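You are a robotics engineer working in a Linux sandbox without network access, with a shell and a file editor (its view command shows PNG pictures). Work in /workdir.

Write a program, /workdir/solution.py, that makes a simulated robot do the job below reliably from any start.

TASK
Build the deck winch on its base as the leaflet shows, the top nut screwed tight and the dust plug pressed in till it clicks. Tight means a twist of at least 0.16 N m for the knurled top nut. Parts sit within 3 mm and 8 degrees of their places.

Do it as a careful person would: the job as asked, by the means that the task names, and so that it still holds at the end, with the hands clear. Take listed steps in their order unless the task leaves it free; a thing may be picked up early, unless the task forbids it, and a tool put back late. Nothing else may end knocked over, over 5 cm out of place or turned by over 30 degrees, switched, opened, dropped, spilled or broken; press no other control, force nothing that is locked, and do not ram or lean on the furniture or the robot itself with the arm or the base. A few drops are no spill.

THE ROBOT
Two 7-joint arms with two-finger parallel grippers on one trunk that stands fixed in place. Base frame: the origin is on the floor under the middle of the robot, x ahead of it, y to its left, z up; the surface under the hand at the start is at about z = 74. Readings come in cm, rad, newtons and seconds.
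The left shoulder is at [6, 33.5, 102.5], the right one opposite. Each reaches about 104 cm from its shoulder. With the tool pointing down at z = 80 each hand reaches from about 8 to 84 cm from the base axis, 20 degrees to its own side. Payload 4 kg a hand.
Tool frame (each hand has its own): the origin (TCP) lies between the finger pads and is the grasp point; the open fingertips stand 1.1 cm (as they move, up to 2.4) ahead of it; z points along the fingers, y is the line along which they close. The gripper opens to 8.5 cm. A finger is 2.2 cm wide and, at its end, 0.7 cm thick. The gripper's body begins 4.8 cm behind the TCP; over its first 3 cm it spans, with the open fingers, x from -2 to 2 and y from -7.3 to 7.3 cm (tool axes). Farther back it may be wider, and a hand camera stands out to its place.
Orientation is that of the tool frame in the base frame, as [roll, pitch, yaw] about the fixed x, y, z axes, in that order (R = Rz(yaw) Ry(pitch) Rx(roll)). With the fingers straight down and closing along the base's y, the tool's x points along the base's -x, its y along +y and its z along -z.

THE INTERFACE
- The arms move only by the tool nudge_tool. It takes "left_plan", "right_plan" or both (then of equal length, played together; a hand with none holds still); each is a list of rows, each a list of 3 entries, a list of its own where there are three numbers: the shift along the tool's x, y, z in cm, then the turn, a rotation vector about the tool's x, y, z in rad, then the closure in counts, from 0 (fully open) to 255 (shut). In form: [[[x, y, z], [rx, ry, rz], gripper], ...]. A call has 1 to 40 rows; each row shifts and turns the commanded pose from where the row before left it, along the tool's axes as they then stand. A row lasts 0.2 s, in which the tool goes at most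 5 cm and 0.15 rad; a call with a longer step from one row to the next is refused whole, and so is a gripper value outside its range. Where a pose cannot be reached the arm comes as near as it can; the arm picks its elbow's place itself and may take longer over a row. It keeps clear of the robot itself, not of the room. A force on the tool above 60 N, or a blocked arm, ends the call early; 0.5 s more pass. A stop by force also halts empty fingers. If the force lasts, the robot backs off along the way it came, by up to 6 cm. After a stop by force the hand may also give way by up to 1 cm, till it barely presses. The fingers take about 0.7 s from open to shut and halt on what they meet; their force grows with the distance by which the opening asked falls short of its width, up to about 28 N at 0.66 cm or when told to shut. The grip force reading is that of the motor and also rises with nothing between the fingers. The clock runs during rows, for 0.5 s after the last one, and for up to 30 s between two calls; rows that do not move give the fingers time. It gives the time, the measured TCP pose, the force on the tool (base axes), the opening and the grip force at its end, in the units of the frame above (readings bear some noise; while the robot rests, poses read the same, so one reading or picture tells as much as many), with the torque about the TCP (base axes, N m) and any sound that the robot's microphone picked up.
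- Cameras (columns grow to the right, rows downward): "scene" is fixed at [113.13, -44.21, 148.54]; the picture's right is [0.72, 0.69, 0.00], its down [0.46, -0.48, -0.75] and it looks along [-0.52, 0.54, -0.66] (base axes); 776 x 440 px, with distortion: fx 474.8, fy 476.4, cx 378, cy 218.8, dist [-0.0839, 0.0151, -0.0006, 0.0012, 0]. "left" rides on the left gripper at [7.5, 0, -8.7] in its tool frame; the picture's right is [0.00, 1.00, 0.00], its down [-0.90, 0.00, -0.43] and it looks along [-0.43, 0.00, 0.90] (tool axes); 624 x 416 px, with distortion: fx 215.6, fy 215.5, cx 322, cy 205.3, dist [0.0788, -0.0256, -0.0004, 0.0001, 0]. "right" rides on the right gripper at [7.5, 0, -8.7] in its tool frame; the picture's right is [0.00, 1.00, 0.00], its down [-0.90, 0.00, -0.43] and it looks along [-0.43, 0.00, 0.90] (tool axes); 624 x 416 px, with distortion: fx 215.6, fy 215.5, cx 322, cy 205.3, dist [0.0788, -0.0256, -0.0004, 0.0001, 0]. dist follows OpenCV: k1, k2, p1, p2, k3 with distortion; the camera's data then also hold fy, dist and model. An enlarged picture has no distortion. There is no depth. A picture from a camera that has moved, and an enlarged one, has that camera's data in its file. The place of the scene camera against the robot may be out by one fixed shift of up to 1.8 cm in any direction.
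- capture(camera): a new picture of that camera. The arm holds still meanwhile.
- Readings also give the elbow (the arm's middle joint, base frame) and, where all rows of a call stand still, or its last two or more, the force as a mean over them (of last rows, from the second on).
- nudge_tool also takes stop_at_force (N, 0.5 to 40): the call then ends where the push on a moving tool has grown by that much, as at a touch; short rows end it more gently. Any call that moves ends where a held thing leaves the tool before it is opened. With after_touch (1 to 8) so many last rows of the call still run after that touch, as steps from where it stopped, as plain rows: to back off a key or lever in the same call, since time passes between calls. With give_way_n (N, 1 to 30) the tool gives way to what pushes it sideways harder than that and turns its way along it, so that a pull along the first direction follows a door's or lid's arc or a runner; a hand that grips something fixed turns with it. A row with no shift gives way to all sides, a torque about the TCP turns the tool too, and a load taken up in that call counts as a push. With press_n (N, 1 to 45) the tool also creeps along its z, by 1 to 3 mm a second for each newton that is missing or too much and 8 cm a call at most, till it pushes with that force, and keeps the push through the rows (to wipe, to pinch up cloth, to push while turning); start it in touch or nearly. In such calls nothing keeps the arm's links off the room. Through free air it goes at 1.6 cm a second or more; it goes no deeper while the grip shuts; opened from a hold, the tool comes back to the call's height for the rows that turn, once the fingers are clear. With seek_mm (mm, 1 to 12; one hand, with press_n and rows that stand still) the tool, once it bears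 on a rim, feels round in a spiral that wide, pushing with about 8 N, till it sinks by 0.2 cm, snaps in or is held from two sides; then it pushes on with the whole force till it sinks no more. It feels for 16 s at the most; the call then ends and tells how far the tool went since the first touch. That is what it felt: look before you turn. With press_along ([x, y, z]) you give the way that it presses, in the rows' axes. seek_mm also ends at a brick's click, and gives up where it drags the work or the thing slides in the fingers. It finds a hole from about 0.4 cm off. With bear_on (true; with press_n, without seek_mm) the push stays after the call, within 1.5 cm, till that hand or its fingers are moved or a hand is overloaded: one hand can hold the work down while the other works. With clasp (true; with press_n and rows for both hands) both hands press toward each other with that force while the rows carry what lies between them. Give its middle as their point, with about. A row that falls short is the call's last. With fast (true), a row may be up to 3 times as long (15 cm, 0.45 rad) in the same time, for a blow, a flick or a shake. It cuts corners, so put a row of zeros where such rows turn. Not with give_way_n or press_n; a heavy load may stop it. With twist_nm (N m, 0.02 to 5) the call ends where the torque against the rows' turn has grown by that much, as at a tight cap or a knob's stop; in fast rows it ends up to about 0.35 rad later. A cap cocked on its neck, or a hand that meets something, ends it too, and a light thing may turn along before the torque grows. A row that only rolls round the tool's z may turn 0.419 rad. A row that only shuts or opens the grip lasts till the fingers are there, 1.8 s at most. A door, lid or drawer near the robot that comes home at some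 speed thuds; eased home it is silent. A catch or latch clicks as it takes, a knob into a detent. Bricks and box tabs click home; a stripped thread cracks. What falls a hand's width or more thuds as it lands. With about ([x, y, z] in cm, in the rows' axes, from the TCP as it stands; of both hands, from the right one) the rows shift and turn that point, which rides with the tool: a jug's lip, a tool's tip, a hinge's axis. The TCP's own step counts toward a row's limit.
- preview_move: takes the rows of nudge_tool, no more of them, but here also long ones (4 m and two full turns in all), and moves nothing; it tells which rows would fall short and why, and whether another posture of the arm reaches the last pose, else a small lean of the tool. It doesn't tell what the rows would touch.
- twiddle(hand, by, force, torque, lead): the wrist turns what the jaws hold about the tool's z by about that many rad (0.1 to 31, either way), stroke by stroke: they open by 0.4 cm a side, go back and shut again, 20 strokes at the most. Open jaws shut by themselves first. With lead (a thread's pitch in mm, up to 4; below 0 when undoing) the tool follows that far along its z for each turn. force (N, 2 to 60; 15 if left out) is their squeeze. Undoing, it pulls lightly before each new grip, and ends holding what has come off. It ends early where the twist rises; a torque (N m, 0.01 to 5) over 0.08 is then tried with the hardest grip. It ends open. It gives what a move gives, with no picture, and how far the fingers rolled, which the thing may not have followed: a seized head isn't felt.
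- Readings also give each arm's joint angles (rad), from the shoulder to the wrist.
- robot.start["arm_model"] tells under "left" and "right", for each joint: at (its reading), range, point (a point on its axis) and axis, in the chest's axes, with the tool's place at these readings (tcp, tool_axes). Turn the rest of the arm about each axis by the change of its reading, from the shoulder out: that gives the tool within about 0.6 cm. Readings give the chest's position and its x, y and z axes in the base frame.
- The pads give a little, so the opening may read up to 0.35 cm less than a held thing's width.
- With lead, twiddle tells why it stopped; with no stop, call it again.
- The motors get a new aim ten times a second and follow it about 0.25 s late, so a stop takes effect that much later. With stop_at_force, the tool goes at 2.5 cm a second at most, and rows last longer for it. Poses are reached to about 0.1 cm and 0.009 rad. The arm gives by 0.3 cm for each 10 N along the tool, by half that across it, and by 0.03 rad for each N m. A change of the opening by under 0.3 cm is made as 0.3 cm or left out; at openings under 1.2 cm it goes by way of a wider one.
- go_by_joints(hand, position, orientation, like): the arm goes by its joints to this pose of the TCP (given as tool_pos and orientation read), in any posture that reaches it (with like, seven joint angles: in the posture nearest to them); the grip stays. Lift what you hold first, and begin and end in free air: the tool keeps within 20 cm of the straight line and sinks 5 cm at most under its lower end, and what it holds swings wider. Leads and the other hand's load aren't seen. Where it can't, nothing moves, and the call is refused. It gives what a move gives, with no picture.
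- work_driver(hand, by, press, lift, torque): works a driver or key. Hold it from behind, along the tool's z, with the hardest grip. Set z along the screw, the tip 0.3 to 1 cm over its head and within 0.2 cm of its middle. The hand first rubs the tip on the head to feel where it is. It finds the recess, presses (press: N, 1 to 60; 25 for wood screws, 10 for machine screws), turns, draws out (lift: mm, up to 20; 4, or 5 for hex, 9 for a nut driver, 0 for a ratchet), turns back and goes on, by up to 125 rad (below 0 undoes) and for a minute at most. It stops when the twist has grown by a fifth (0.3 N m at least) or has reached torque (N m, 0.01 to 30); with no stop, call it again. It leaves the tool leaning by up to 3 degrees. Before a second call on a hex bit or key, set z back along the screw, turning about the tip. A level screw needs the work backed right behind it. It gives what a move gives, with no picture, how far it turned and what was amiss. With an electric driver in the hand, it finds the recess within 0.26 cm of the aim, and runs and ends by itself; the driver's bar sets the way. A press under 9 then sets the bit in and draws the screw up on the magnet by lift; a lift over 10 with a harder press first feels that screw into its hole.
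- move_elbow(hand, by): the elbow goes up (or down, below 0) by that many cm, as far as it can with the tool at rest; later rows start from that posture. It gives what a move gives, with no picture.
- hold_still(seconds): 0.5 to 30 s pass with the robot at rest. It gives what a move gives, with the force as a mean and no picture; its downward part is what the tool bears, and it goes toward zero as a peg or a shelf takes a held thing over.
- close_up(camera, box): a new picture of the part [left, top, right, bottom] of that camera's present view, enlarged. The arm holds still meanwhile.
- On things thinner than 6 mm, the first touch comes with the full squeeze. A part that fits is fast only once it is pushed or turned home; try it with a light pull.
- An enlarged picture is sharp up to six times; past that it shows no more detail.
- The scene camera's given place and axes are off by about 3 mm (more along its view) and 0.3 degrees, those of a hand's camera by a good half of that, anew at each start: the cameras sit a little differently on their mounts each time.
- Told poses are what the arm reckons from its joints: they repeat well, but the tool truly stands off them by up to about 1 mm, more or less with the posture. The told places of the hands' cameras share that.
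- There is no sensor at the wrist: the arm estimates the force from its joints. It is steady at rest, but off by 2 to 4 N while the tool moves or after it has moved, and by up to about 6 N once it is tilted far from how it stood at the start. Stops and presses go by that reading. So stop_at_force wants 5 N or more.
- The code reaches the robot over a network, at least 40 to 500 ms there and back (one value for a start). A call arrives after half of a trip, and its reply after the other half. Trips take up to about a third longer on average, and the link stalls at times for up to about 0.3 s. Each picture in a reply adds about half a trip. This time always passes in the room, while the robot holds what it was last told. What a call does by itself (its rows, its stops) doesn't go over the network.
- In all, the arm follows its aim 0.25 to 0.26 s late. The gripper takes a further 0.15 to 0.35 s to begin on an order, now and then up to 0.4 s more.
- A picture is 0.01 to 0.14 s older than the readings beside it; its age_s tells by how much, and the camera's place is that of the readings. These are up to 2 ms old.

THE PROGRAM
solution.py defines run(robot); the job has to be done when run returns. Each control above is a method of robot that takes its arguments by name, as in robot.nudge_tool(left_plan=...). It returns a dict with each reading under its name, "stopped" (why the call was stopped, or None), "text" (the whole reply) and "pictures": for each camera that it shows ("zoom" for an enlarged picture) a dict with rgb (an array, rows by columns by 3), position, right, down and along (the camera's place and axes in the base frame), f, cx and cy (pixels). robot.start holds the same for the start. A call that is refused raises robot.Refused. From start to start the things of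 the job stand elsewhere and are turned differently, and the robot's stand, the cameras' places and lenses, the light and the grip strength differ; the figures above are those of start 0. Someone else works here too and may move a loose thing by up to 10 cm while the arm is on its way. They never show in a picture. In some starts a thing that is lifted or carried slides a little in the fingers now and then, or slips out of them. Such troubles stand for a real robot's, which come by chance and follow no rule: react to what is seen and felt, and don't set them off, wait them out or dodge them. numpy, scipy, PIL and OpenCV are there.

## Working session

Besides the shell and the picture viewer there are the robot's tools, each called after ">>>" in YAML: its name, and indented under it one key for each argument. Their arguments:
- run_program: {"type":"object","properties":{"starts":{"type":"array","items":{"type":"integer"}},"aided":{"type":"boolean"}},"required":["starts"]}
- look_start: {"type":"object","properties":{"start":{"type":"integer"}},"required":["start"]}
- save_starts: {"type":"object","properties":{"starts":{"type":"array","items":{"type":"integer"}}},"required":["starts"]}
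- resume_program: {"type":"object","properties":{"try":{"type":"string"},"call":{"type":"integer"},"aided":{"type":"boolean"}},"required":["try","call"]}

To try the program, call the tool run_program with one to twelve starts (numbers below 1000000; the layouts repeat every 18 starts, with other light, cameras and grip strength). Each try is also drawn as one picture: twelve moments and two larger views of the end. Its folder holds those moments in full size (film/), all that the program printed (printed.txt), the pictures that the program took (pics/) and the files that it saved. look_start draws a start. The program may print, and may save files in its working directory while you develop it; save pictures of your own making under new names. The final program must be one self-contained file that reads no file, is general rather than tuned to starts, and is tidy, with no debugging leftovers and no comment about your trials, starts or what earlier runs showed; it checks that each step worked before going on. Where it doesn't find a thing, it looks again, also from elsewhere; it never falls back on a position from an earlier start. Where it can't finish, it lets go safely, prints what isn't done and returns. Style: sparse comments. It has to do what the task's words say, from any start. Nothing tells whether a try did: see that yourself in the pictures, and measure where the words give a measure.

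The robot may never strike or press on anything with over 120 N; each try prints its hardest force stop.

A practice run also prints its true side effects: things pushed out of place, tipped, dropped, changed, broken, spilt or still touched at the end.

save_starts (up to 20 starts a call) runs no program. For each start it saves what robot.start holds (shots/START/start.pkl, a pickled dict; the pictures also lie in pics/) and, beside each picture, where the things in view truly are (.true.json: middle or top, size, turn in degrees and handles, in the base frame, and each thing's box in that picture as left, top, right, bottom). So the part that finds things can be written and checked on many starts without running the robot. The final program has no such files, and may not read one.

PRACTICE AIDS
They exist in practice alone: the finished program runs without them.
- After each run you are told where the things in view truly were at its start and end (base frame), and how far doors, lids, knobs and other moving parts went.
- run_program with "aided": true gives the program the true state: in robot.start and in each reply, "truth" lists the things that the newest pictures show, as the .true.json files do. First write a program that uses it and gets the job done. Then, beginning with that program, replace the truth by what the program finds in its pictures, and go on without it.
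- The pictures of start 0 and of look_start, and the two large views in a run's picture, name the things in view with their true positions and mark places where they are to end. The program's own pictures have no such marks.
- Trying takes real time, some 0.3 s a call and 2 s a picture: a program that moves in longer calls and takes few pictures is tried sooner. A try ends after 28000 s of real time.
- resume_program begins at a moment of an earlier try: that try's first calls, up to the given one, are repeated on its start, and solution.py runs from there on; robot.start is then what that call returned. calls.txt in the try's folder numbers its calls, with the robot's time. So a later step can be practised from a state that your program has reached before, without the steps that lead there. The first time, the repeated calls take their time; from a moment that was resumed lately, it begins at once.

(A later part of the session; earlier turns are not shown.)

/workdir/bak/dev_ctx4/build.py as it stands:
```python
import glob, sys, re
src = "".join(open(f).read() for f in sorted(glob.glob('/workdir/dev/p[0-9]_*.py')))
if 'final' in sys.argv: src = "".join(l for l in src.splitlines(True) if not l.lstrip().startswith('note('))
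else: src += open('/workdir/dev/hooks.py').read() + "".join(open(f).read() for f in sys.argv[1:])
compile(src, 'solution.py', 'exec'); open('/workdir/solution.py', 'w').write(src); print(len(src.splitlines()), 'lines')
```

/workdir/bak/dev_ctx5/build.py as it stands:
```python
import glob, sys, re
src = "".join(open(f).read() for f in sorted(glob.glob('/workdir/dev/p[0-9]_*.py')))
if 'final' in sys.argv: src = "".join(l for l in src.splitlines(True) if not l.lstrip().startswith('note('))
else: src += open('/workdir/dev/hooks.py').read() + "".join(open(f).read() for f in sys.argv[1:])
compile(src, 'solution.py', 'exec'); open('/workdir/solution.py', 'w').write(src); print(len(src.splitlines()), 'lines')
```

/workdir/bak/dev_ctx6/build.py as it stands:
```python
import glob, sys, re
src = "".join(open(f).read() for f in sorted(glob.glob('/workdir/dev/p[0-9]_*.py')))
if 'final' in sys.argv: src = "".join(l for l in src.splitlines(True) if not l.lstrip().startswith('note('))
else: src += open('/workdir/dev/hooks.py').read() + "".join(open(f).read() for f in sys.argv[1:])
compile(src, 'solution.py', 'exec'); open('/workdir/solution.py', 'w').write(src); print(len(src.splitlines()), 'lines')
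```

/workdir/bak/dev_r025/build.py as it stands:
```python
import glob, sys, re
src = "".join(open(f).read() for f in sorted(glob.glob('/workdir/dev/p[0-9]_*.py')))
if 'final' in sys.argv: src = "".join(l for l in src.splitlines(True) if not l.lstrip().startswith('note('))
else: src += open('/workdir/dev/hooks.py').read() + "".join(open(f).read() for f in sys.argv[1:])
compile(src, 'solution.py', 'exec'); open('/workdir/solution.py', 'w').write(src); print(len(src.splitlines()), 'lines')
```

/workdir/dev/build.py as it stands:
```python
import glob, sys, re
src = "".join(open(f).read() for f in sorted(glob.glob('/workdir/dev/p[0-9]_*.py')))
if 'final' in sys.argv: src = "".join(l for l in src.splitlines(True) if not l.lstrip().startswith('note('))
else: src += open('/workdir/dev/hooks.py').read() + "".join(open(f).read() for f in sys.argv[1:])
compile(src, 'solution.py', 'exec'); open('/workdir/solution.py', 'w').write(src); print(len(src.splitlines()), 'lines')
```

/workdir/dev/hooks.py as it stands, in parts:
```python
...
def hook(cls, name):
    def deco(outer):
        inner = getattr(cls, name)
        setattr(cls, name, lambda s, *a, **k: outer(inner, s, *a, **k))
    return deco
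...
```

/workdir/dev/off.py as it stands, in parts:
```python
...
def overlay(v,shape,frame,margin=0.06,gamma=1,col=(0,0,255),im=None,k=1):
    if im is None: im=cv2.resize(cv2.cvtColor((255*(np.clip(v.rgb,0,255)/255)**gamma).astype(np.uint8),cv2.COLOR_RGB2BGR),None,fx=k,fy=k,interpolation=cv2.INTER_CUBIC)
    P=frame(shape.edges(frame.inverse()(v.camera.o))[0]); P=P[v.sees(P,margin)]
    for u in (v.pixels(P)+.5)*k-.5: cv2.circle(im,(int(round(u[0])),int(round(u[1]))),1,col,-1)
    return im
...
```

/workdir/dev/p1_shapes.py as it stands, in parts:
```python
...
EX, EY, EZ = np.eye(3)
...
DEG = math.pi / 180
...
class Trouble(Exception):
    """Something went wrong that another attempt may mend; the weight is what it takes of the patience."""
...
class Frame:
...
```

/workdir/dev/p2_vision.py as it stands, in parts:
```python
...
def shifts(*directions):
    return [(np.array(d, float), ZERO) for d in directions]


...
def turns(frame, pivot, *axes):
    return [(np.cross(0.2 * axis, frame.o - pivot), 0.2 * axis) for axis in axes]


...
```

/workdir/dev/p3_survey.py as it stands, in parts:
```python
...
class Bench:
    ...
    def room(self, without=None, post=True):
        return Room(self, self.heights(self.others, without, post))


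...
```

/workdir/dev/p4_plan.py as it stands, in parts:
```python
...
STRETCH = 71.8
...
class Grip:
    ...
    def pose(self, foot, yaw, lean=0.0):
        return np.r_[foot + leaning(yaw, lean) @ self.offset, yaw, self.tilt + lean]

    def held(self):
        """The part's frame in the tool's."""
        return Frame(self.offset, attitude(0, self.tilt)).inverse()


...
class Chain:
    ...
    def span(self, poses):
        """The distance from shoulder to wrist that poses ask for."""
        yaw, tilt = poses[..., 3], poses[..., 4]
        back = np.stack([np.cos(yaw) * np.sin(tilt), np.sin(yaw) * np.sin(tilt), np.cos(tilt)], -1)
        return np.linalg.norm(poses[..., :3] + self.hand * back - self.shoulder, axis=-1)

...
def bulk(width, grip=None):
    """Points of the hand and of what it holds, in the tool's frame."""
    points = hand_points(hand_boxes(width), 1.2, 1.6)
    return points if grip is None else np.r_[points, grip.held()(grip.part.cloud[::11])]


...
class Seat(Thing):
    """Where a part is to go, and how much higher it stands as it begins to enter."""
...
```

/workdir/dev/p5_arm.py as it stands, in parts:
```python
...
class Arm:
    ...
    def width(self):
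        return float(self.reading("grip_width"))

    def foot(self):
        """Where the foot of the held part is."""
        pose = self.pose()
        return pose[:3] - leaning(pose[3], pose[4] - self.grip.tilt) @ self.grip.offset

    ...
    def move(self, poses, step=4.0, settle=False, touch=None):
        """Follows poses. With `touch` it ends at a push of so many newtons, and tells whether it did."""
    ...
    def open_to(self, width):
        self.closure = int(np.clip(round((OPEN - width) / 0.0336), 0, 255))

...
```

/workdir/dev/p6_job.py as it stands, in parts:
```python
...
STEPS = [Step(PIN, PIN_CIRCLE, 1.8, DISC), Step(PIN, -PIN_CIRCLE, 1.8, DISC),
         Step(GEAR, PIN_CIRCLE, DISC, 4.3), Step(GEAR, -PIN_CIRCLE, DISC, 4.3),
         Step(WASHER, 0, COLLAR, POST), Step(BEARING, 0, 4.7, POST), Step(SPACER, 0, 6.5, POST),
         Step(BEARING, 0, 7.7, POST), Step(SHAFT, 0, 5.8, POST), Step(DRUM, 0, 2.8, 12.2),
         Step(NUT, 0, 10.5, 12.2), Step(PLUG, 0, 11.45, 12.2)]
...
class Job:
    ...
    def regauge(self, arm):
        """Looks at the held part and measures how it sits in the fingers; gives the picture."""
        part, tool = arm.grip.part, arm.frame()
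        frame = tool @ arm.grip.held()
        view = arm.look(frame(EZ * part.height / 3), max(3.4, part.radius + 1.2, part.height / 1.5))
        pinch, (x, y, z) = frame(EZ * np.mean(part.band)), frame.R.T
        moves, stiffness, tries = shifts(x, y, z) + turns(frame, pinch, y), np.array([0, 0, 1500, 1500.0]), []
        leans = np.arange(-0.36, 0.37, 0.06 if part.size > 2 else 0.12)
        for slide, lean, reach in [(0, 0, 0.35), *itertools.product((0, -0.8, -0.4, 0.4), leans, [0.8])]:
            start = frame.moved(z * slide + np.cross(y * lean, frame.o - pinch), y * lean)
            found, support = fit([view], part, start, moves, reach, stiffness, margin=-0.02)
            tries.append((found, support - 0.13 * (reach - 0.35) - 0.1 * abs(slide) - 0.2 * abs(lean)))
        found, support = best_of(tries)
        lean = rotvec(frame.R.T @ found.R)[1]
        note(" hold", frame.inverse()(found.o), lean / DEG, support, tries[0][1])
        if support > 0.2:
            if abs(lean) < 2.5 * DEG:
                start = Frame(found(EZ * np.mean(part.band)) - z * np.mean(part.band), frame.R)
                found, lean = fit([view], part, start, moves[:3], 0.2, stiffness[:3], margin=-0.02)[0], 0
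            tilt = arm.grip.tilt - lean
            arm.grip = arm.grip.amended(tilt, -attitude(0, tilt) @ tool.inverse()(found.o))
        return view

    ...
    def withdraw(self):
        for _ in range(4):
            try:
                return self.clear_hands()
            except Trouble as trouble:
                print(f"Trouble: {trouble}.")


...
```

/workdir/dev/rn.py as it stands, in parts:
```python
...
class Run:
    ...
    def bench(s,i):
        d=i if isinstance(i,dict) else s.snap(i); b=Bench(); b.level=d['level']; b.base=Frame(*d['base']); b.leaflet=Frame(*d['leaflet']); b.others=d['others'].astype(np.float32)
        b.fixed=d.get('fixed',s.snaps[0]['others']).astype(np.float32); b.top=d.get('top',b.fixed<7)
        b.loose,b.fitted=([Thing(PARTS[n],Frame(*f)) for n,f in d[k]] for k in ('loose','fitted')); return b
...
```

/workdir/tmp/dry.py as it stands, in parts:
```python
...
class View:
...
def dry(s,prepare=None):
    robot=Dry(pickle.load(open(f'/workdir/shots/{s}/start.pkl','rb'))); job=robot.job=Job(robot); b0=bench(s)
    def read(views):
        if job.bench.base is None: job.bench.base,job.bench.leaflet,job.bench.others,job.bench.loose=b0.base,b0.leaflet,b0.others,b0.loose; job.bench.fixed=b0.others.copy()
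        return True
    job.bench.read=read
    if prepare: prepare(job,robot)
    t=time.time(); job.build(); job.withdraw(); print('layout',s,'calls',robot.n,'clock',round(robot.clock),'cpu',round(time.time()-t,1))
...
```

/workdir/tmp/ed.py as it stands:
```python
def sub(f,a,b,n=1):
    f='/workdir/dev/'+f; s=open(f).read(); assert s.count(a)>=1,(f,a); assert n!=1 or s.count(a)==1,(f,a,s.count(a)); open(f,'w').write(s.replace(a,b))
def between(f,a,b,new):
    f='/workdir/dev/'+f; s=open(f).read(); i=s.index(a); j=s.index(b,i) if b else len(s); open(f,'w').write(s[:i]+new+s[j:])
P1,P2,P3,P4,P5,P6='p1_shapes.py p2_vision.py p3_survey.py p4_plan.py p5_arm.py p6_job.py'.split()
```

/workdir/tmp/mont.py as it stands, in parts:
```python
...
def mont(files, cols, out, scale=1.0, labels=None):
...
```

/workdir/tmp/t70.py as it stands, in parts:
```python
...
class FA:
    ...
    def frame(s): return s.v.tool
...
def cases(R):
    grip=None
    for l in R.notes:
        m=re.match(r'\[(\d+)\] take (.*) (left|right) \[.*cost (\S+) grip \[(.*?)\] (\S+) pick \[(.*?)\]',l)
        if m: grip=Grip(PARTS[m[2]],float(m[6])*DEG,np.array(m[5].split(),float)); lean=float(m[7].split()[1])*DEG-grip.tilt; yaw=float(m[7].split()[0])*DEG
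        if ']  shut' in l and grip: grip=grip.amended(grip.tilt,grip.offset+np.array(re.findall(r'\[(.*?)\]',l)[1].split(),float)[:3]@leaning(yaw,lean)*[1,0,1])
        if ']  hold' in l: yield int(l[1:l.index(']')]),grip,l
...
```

View /workdir/tmp/a.png

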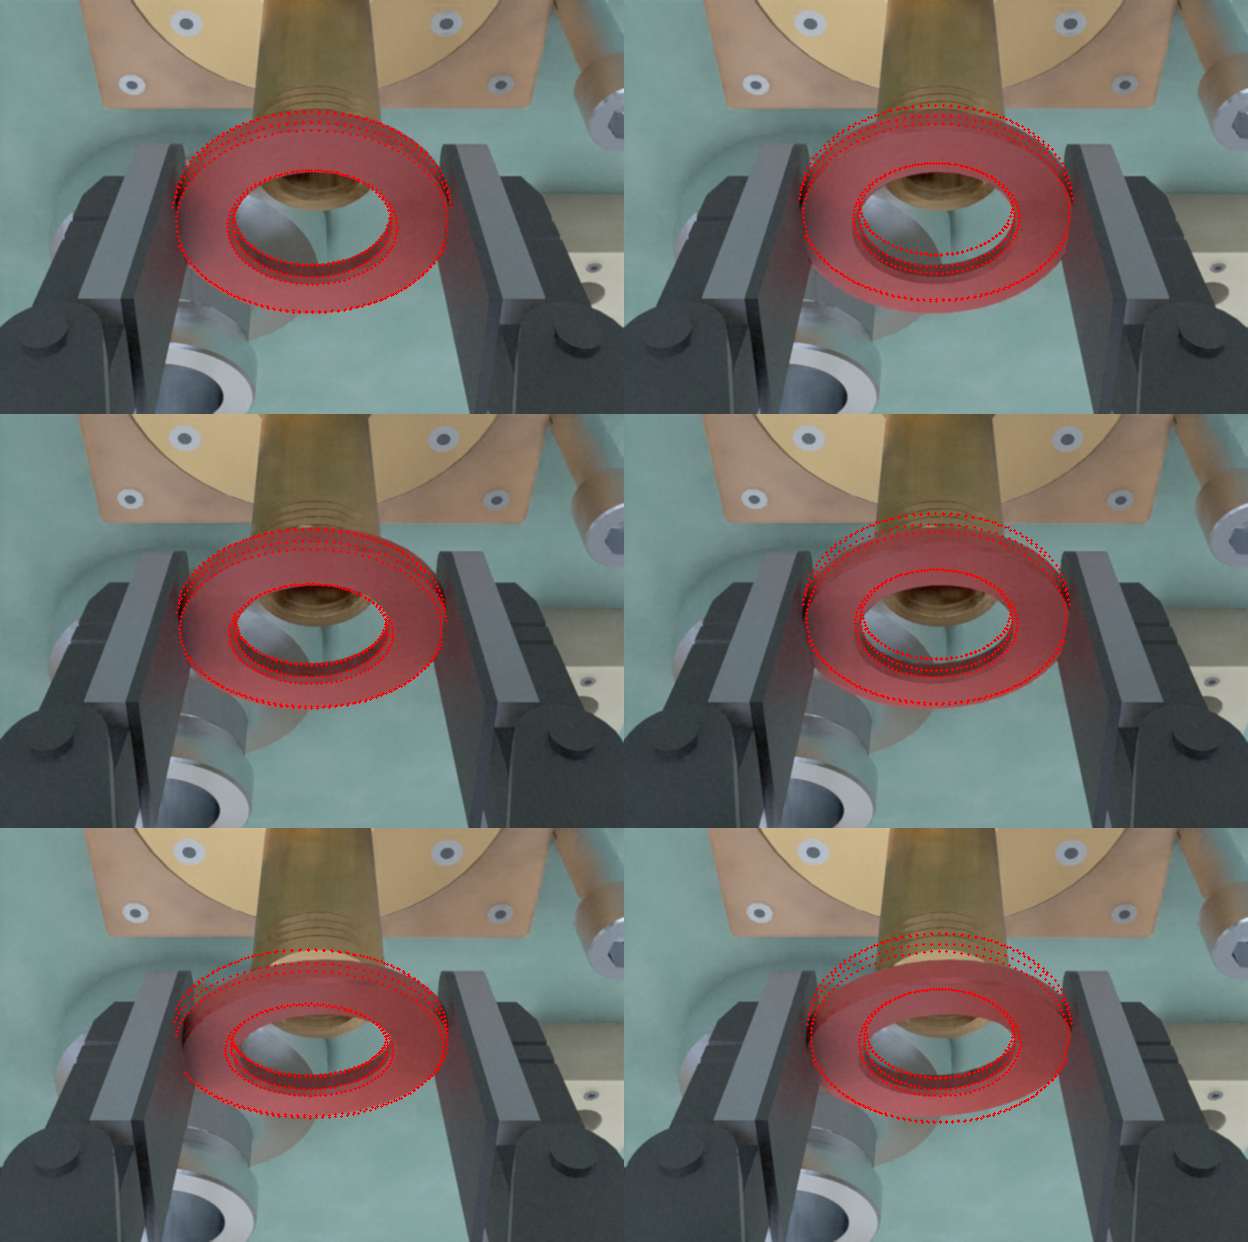

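```bash
cd /workdir && (python3 tmp/t70.py $(cd runs; ls -d 025_* | grep -v 44) > tmp/o_a.txt 2>&1 &); python3 tmp/t70.py $(cd runs; ls -d 023_*) > tmp/o_b.txt 2>&1; cat tmp/o_a.txt tmp/o_b.txt | cut -c1-130
```

```text
start36 44 gear pin err [0.81 0.35 0.46] tilt 7 1 lean -6.9 sup 0.39 first 0.33 0.2s
start36 79 gear err [ 0.05 -0.04  0.07] tilt 0 0 lean 0.1 sup 0.30 first 0.30 0.7s
start37 102 gear err [-0.06  0.03  0.01] tilt 0 0 lean 0.1 sup 0.27 first 0.27 0.7s
start39 123 thrust washer err [-0.04 -0.06  0.12] tilt 0 3 lean -1.7 sup 0.57 first 0.57 3.4s
start39 164 bearing spacer err [ 0.11 -0.06  0.05] tilt 3 4 lean -2.7 sup 0.69 first 0.69 1.6s
start41 161 bearing spacer err [ 0.01 -0.07  0.01] tilt 15 16 lean -15.4 sup 0.53 first 0.29 1.7s
start1 469 gear err [ 0.03  0.11 -0.01] tilt 0 9 lean -0.2 sup 0.17 first 0.17 0.7s
start15 396 gear err [-0.03  0.06 -0.08] tilt 0 0 lean 0.3 sup 0.28 first 0.28 0.7s
start3 103 gear pin err [ 0.04 -0.2   0.14] tilt 0 3 lean 0.3 sup 0.47 first 0.47 0.5s
start8 797 bearing spacer err [-0.04  0.03 -0.  ] tilt 7 8 lean -7.3 sup 0.63 first 0.48 1.5s
```

```bash
cd /workdir && sed -n 5,20p runs/025_start36/notes.txt | cut -c1-170; grep -A12 "take bearing spacer" runs/025_start41/notes.txt | cut -c1-150;  cat > tmp/t71.py <<'E'
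exec(open('/workdir/tmp/t70.py').read().split("if __name__")[0])
R=Run(sys.argv[1]); ims=[]
for i,grip,l in cases(R):
    if i not in eval(sys.argv[2]): continue
    a=FA(R,i,grip); Job.regauge(None,a); v=a.v
    ims+=[cv2.imread(R.file[i]),overlay(v,grip.part,v.tool@grip.held(),-0.02,0.6),overlay(v,grip.part,v.tool@a.grip.held(),-0.02,0.6)]
mont(ims,3,'tmp/a.png')
E
python3 tmp/t71.py 025_start36 "(44,63)"
```

```text
[32] take gear pin left [66.01 -9.62 75.33] cost 3.98 grip [-0.85  0.    3.72] -12.00 pick [285. -12.] put [68.06 15.93 79.61] [270. -12.] direct
[35]  look [-0.11  0.06  0.  ] 0.24 0.67
[37]  down [ 0.02  0.06  0.11 -0.01  0.01] False [0.5, 0.2, 2.1] deeper 0
[38]  shut 0.80 [ 0.03  0.05  0.12 -0.01  0.  ] [0.2, 0.3, 1.9]
[44]  hold [ 0.    0.01 -0.01] -0.02 0.34 0.31
[44]  base [-0.01  0.01 -0.05] 0.59
[46]  sink [0.07 0.02 0.06] False [-0.2, 0.3, 5.9] 0.80
[49]  check [0.01 0.18 0.17] 0.68 0.35
[49] take gear pin left [60.36 12.95 75.33] cost 5.98 grip [-0.7  0.   4.2] 0.00 pick [30.  0.] put [68.07  8.18 80.08] [90.  0.] direct
[52]  look [0.04 0.01 0.  ] 0.14 0.66
[54]  down [-0.    0.06  0.01 -0.    0.  ] False [1.7, -0.8, 1.2] deeper 0
[55]  shut 0.80 [-0.    0.06  0.02 -0.    0.  ] [1.7, -0.8, 1.2]
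[61]  hold [-0.03  0.02  0.01] 0.26 0.40 0.40
[61]  base [-0.04 -0.01 -0.01] 0.55
[64]  sink [-0.04 -0.01  0.04] False [-0.1, -0.7, 5.4] 0.80
[67]  check [-0.06 -0.09  0.14] 0.73 0.39
[144] take bearing spacer left [57.55  9.77 74.66] cost 0.09 grip [0.   0.   2.58] 0.00 pick [165.   0.] put [67.99 16.94 83.14] [165.   0.] direct
[147]  look [ 0.03 -0.07  0.  ] 0.70 0.68
[149]  down [ 0.01 -0.02  0.04 -0.   -0.01] False [-1.4, -0.9, 1.9] deeper 0
[150]  shut 3.47 [ 0.05 -0.07  0.09 -0.   -0.  ] [-1.3, 1.3, 2.9]
[155]  hold [ 0.02  0.01 -0.05] 0.22 0.63 0.63
[155]  base [ 0.07 -0.03  0.01] 0.42
[158]  sink [ 0.13 -0.02  3.85] True [-2.5, 0.2, 0.4] 3.47
[161]  hold [ 0.13  0.   -0.34] -12.94 0.35 0.25
[161]  base [ 0.05 -0.03  0.02] 0.44
[163]  sink [-0.    0.02  0.01] False [-4.1, -0.1, 8.2] 3.47
[166]  check [ 0.04 -0.03 -0.05] 0.71 0.60
[166] take roller bearing left [86.53 -4.28 74.96] cost 3.11 grip [1.26 0.   2.73] 41.00 pick [150.  41.] put [66.91 17.57 84.49] [150.  41.] direct
[169]  look [ 0.   -0.03  0.  ] 0.21 0.56
```

View /workdir/tmp/a.png

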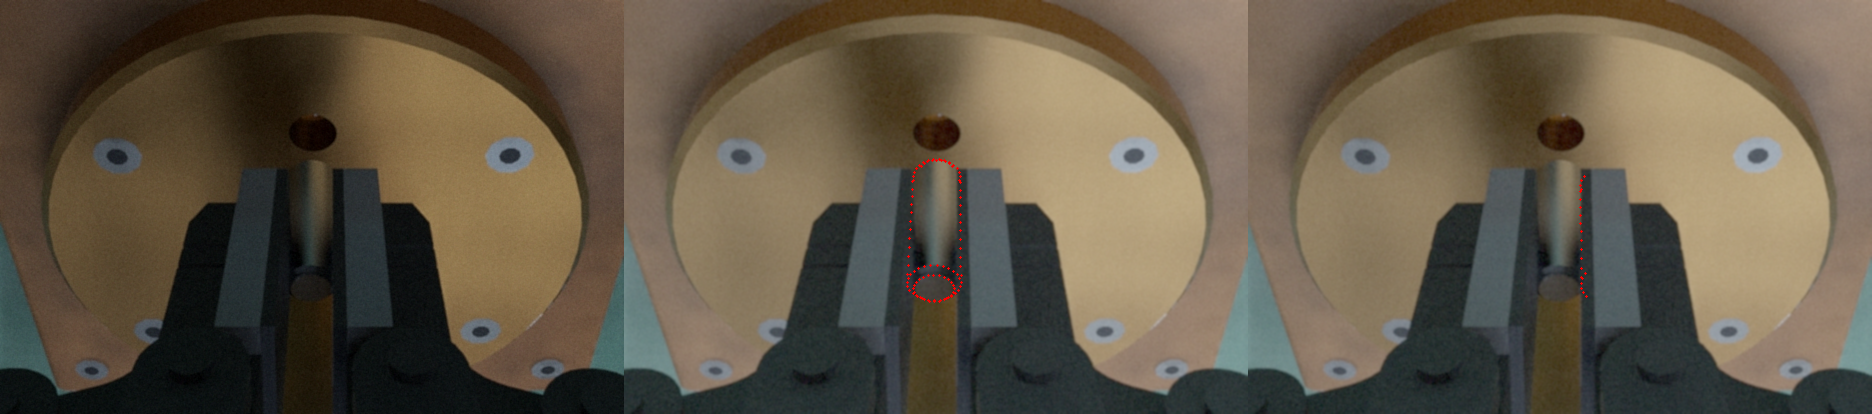

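```bash
cd /workdir && cat > tmp/e1.py <<'E'
exec(open('/workdir/tmp/ed.py').read())
sub(P6,"shifts(x, y, z) + turns(frame, pinch, y)","shifts(x, 0.15 * y, z) + turns(frame, pinch, y)")
E
python3 tmp/e1.py; cat > tmp/t72.py <<'E'
exec(open('/workdir/tmp/dry.py').read().split("if __name__")[0])
cv2.setNumThreads(1)
def note(*a):
    if a[0]=='take':
        g=a[7]; 
        if a[5]>9 or a[-1]!='direct': print('   ',a[1],a[2],'cost %.1f'%a[5],g.round(2),round(a[8]),a[10].round(),a[-1])
    elif a[0] in('BACK OFF','TROUBLE'): print('   ',*a)
for s in eval(sys.argv[1]): dry(s); sys.stdout.flush()
E
(python3 tmp/t72.py "range(9)" > tmp/o_a.txt 2>&1 &); python3 tmp/t72.py "range(9,18)" > tmp/o_b.txt 2>&1; sleep 15; cat tmp/o_a.txt tmp/o_b.txt | grep -v "elbow right 2[01]" | cut -c1-150; python3 tmp/t70.py 025_start36 025_start41 023_start8 023_start3
```

```text
layout 0 calls 243 clock 444 cpu 14.2
   elbow right 34 0
layout 1 calls 247 clock 450 cpu 10.8
layout 2 calls 245 clock 447 cpu 6.1
   elbow right 28 1
layout 3 calls 250 clock 468 cpu 6.5
   elbow right 32 2
    gear right cost 12.0 [0.74 0.   2.66] 33 [-150.   33.] direct
layout 4 calls 250 clock 461 cpu 6.9
   elbow left 21 1
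layout 5 calls 241 clock 426 cpu 6.0
    gear left cost 0.9 [0.   0.   2.64] 0 [60.  0.] 
layout 6 calls 267 clock 497 cpu 7.1
   elbow right 29 2
layout 7 calls 245 clock 443 cpu 5.4
   elbow right 35 1
    gear right cost 11.6 [0.98 0.   2.57] 41 [-135.   41.] direct
layout 8 calls 245 clock 437 cpu 5.6
layout 9 calls 246 clock 445 cpu 13.5
   elbow right 28 1
    gear right cost 1.2 [0.39 0.   2.72] 12 [-240.   12.] 
    gear right cost 11.2 [0.74 0.   2.66] 33 [-150.   33.] direct
layout 10 calls 261 clock 476 cpu 13.7
   elbow right 28 0
layout 11 calls 241 clock 417 cpu 5.7
   elbow right 31 1
layout 12 calls 246 clock 452 cpu 5.7
   elbow left 32 1
layout 13 calls 244 clock 440 cpu 6.0
   elbow left 32 1
   elbow right 24 1
layout 14 calls 250 clock 460 cpu 6.6
   elbow left 22 1
   elbow right 23 1
layout 15 calls 242 clock 424 cpu 5.5
   elbow left 27 1
    gear left cost 11.4 [0.74 0.   2.66] 33 [120.  33.] direct
    gear left cost 7.0 [-0.29  0.    3.14] 12 [180.  12.] 
layout 16 calls 259 clock 468 cpu 7.3
   elbow left 35 1
layout 17 calls 241 clock 426 cpu 5.4
start36 79 gear err [ 0.05 -0.04  0.07] tilt 0 0 lean 0.1 sup 0.30 first 0.30 0.3s
start41 161 bearing spacer err [ 0.01 -0.07  0.01] tilt 15 16 lean -15.4 sup 0.53 first 0.29 0.6s
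start8 797 bearing spacer err [-0.04  0.03 -0.  ] tilt 7 8 lean -7.3 sup 0.63 first 0.48 0.7s
start3 103 gear pin err [ 0.04 -0.2   0.14] tilt 0 3 lean 0.3 sup 0.47 first 0.47 0.1s
```

```bash
cd /workdir && cat > dev/h_drop.py <<'E'
# practice only: opens the fingers part way through a carry, once per step; a step that fails is skipped
RNG, DROPPED = [None], set()
@hook(Job, "insert")
def _(inner, s, carry):
    if RNG[0] is None: RNG[0] = np.random.default_rng(int(s.bench.base.o[0] * 1e6) % 100000)
    rng, arm = RNG[0], carry.arm
    first = s.done not in DROPPED; DROPPED.add(s.done)
    if not first or rng.random() > DROP_SHARE.get(s.done, 0): return inner(s, carry)
    seat = carry.seat; hover = seat.frame.o + EZ * (seat.entry + 0.9)
    way = arm.way(s.bench.room(), bulk(arm.width(), arm.grip), arm.grip.pose(hover + (hover - s.bench.base.o) * [1, 1, 0], carry.put[3]), True)
    if not way: return inner(s, carry)
    way = way[0]; k = int(len(way) * rng.random() ** 0.8) + 1
    arm.move(way[0], 2.5); arm.move(way[:k], 2.5)
    tip = rng.uniform(-0.3, 0.3); off = np.array([0, 0, 1.5 * abs(tip), 0, tip])
    rest = way[k - 1:k + 3] + off
    if arm.chain.span(rest).max() > STRETCH: rest = rest - off
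    arm.move(rest[0])
    note("DROP", seat.part.name, "from", arm.foot() - s.bench.base.o, "tip", tip / DEG)
    grip, arm.grip = arm.grip, None; arm.open_to(grip.opening); arm.move(rest, 2.5, settle=True)
    raise Trouble("induced drop", where=arm.pose()[:3])
@hook(Job, "persist")
def _(inner, s, action, *a):
    try: return inner(s, action, *a)
    except GiveUp:
        note("SKIPPED", STEPS[s.done].part.name); print("SKIPPED", STEPS[s.done].part.name)
        s.withdraw()
        if action == s.fit_part:
            step = a[0]
            s.bench.fitted.append(Seat(step.part, Frame(s.bench.base([0, step.y, step.home])), step.entry - step.home))
PATIENCE, DROP_SHARE = 8, {0: 1, 1: 0.6, 2: .2, 3: .2, 4: .4, 5: .2, 6: .2, 7: .2, 8: 0.7, 9: .2, 10: .2, 11: 0.7}
E
python3 dev/build.py dev/h_drop.py; cp -r dev bak/dev_r026
```

```text
1817 lines
```

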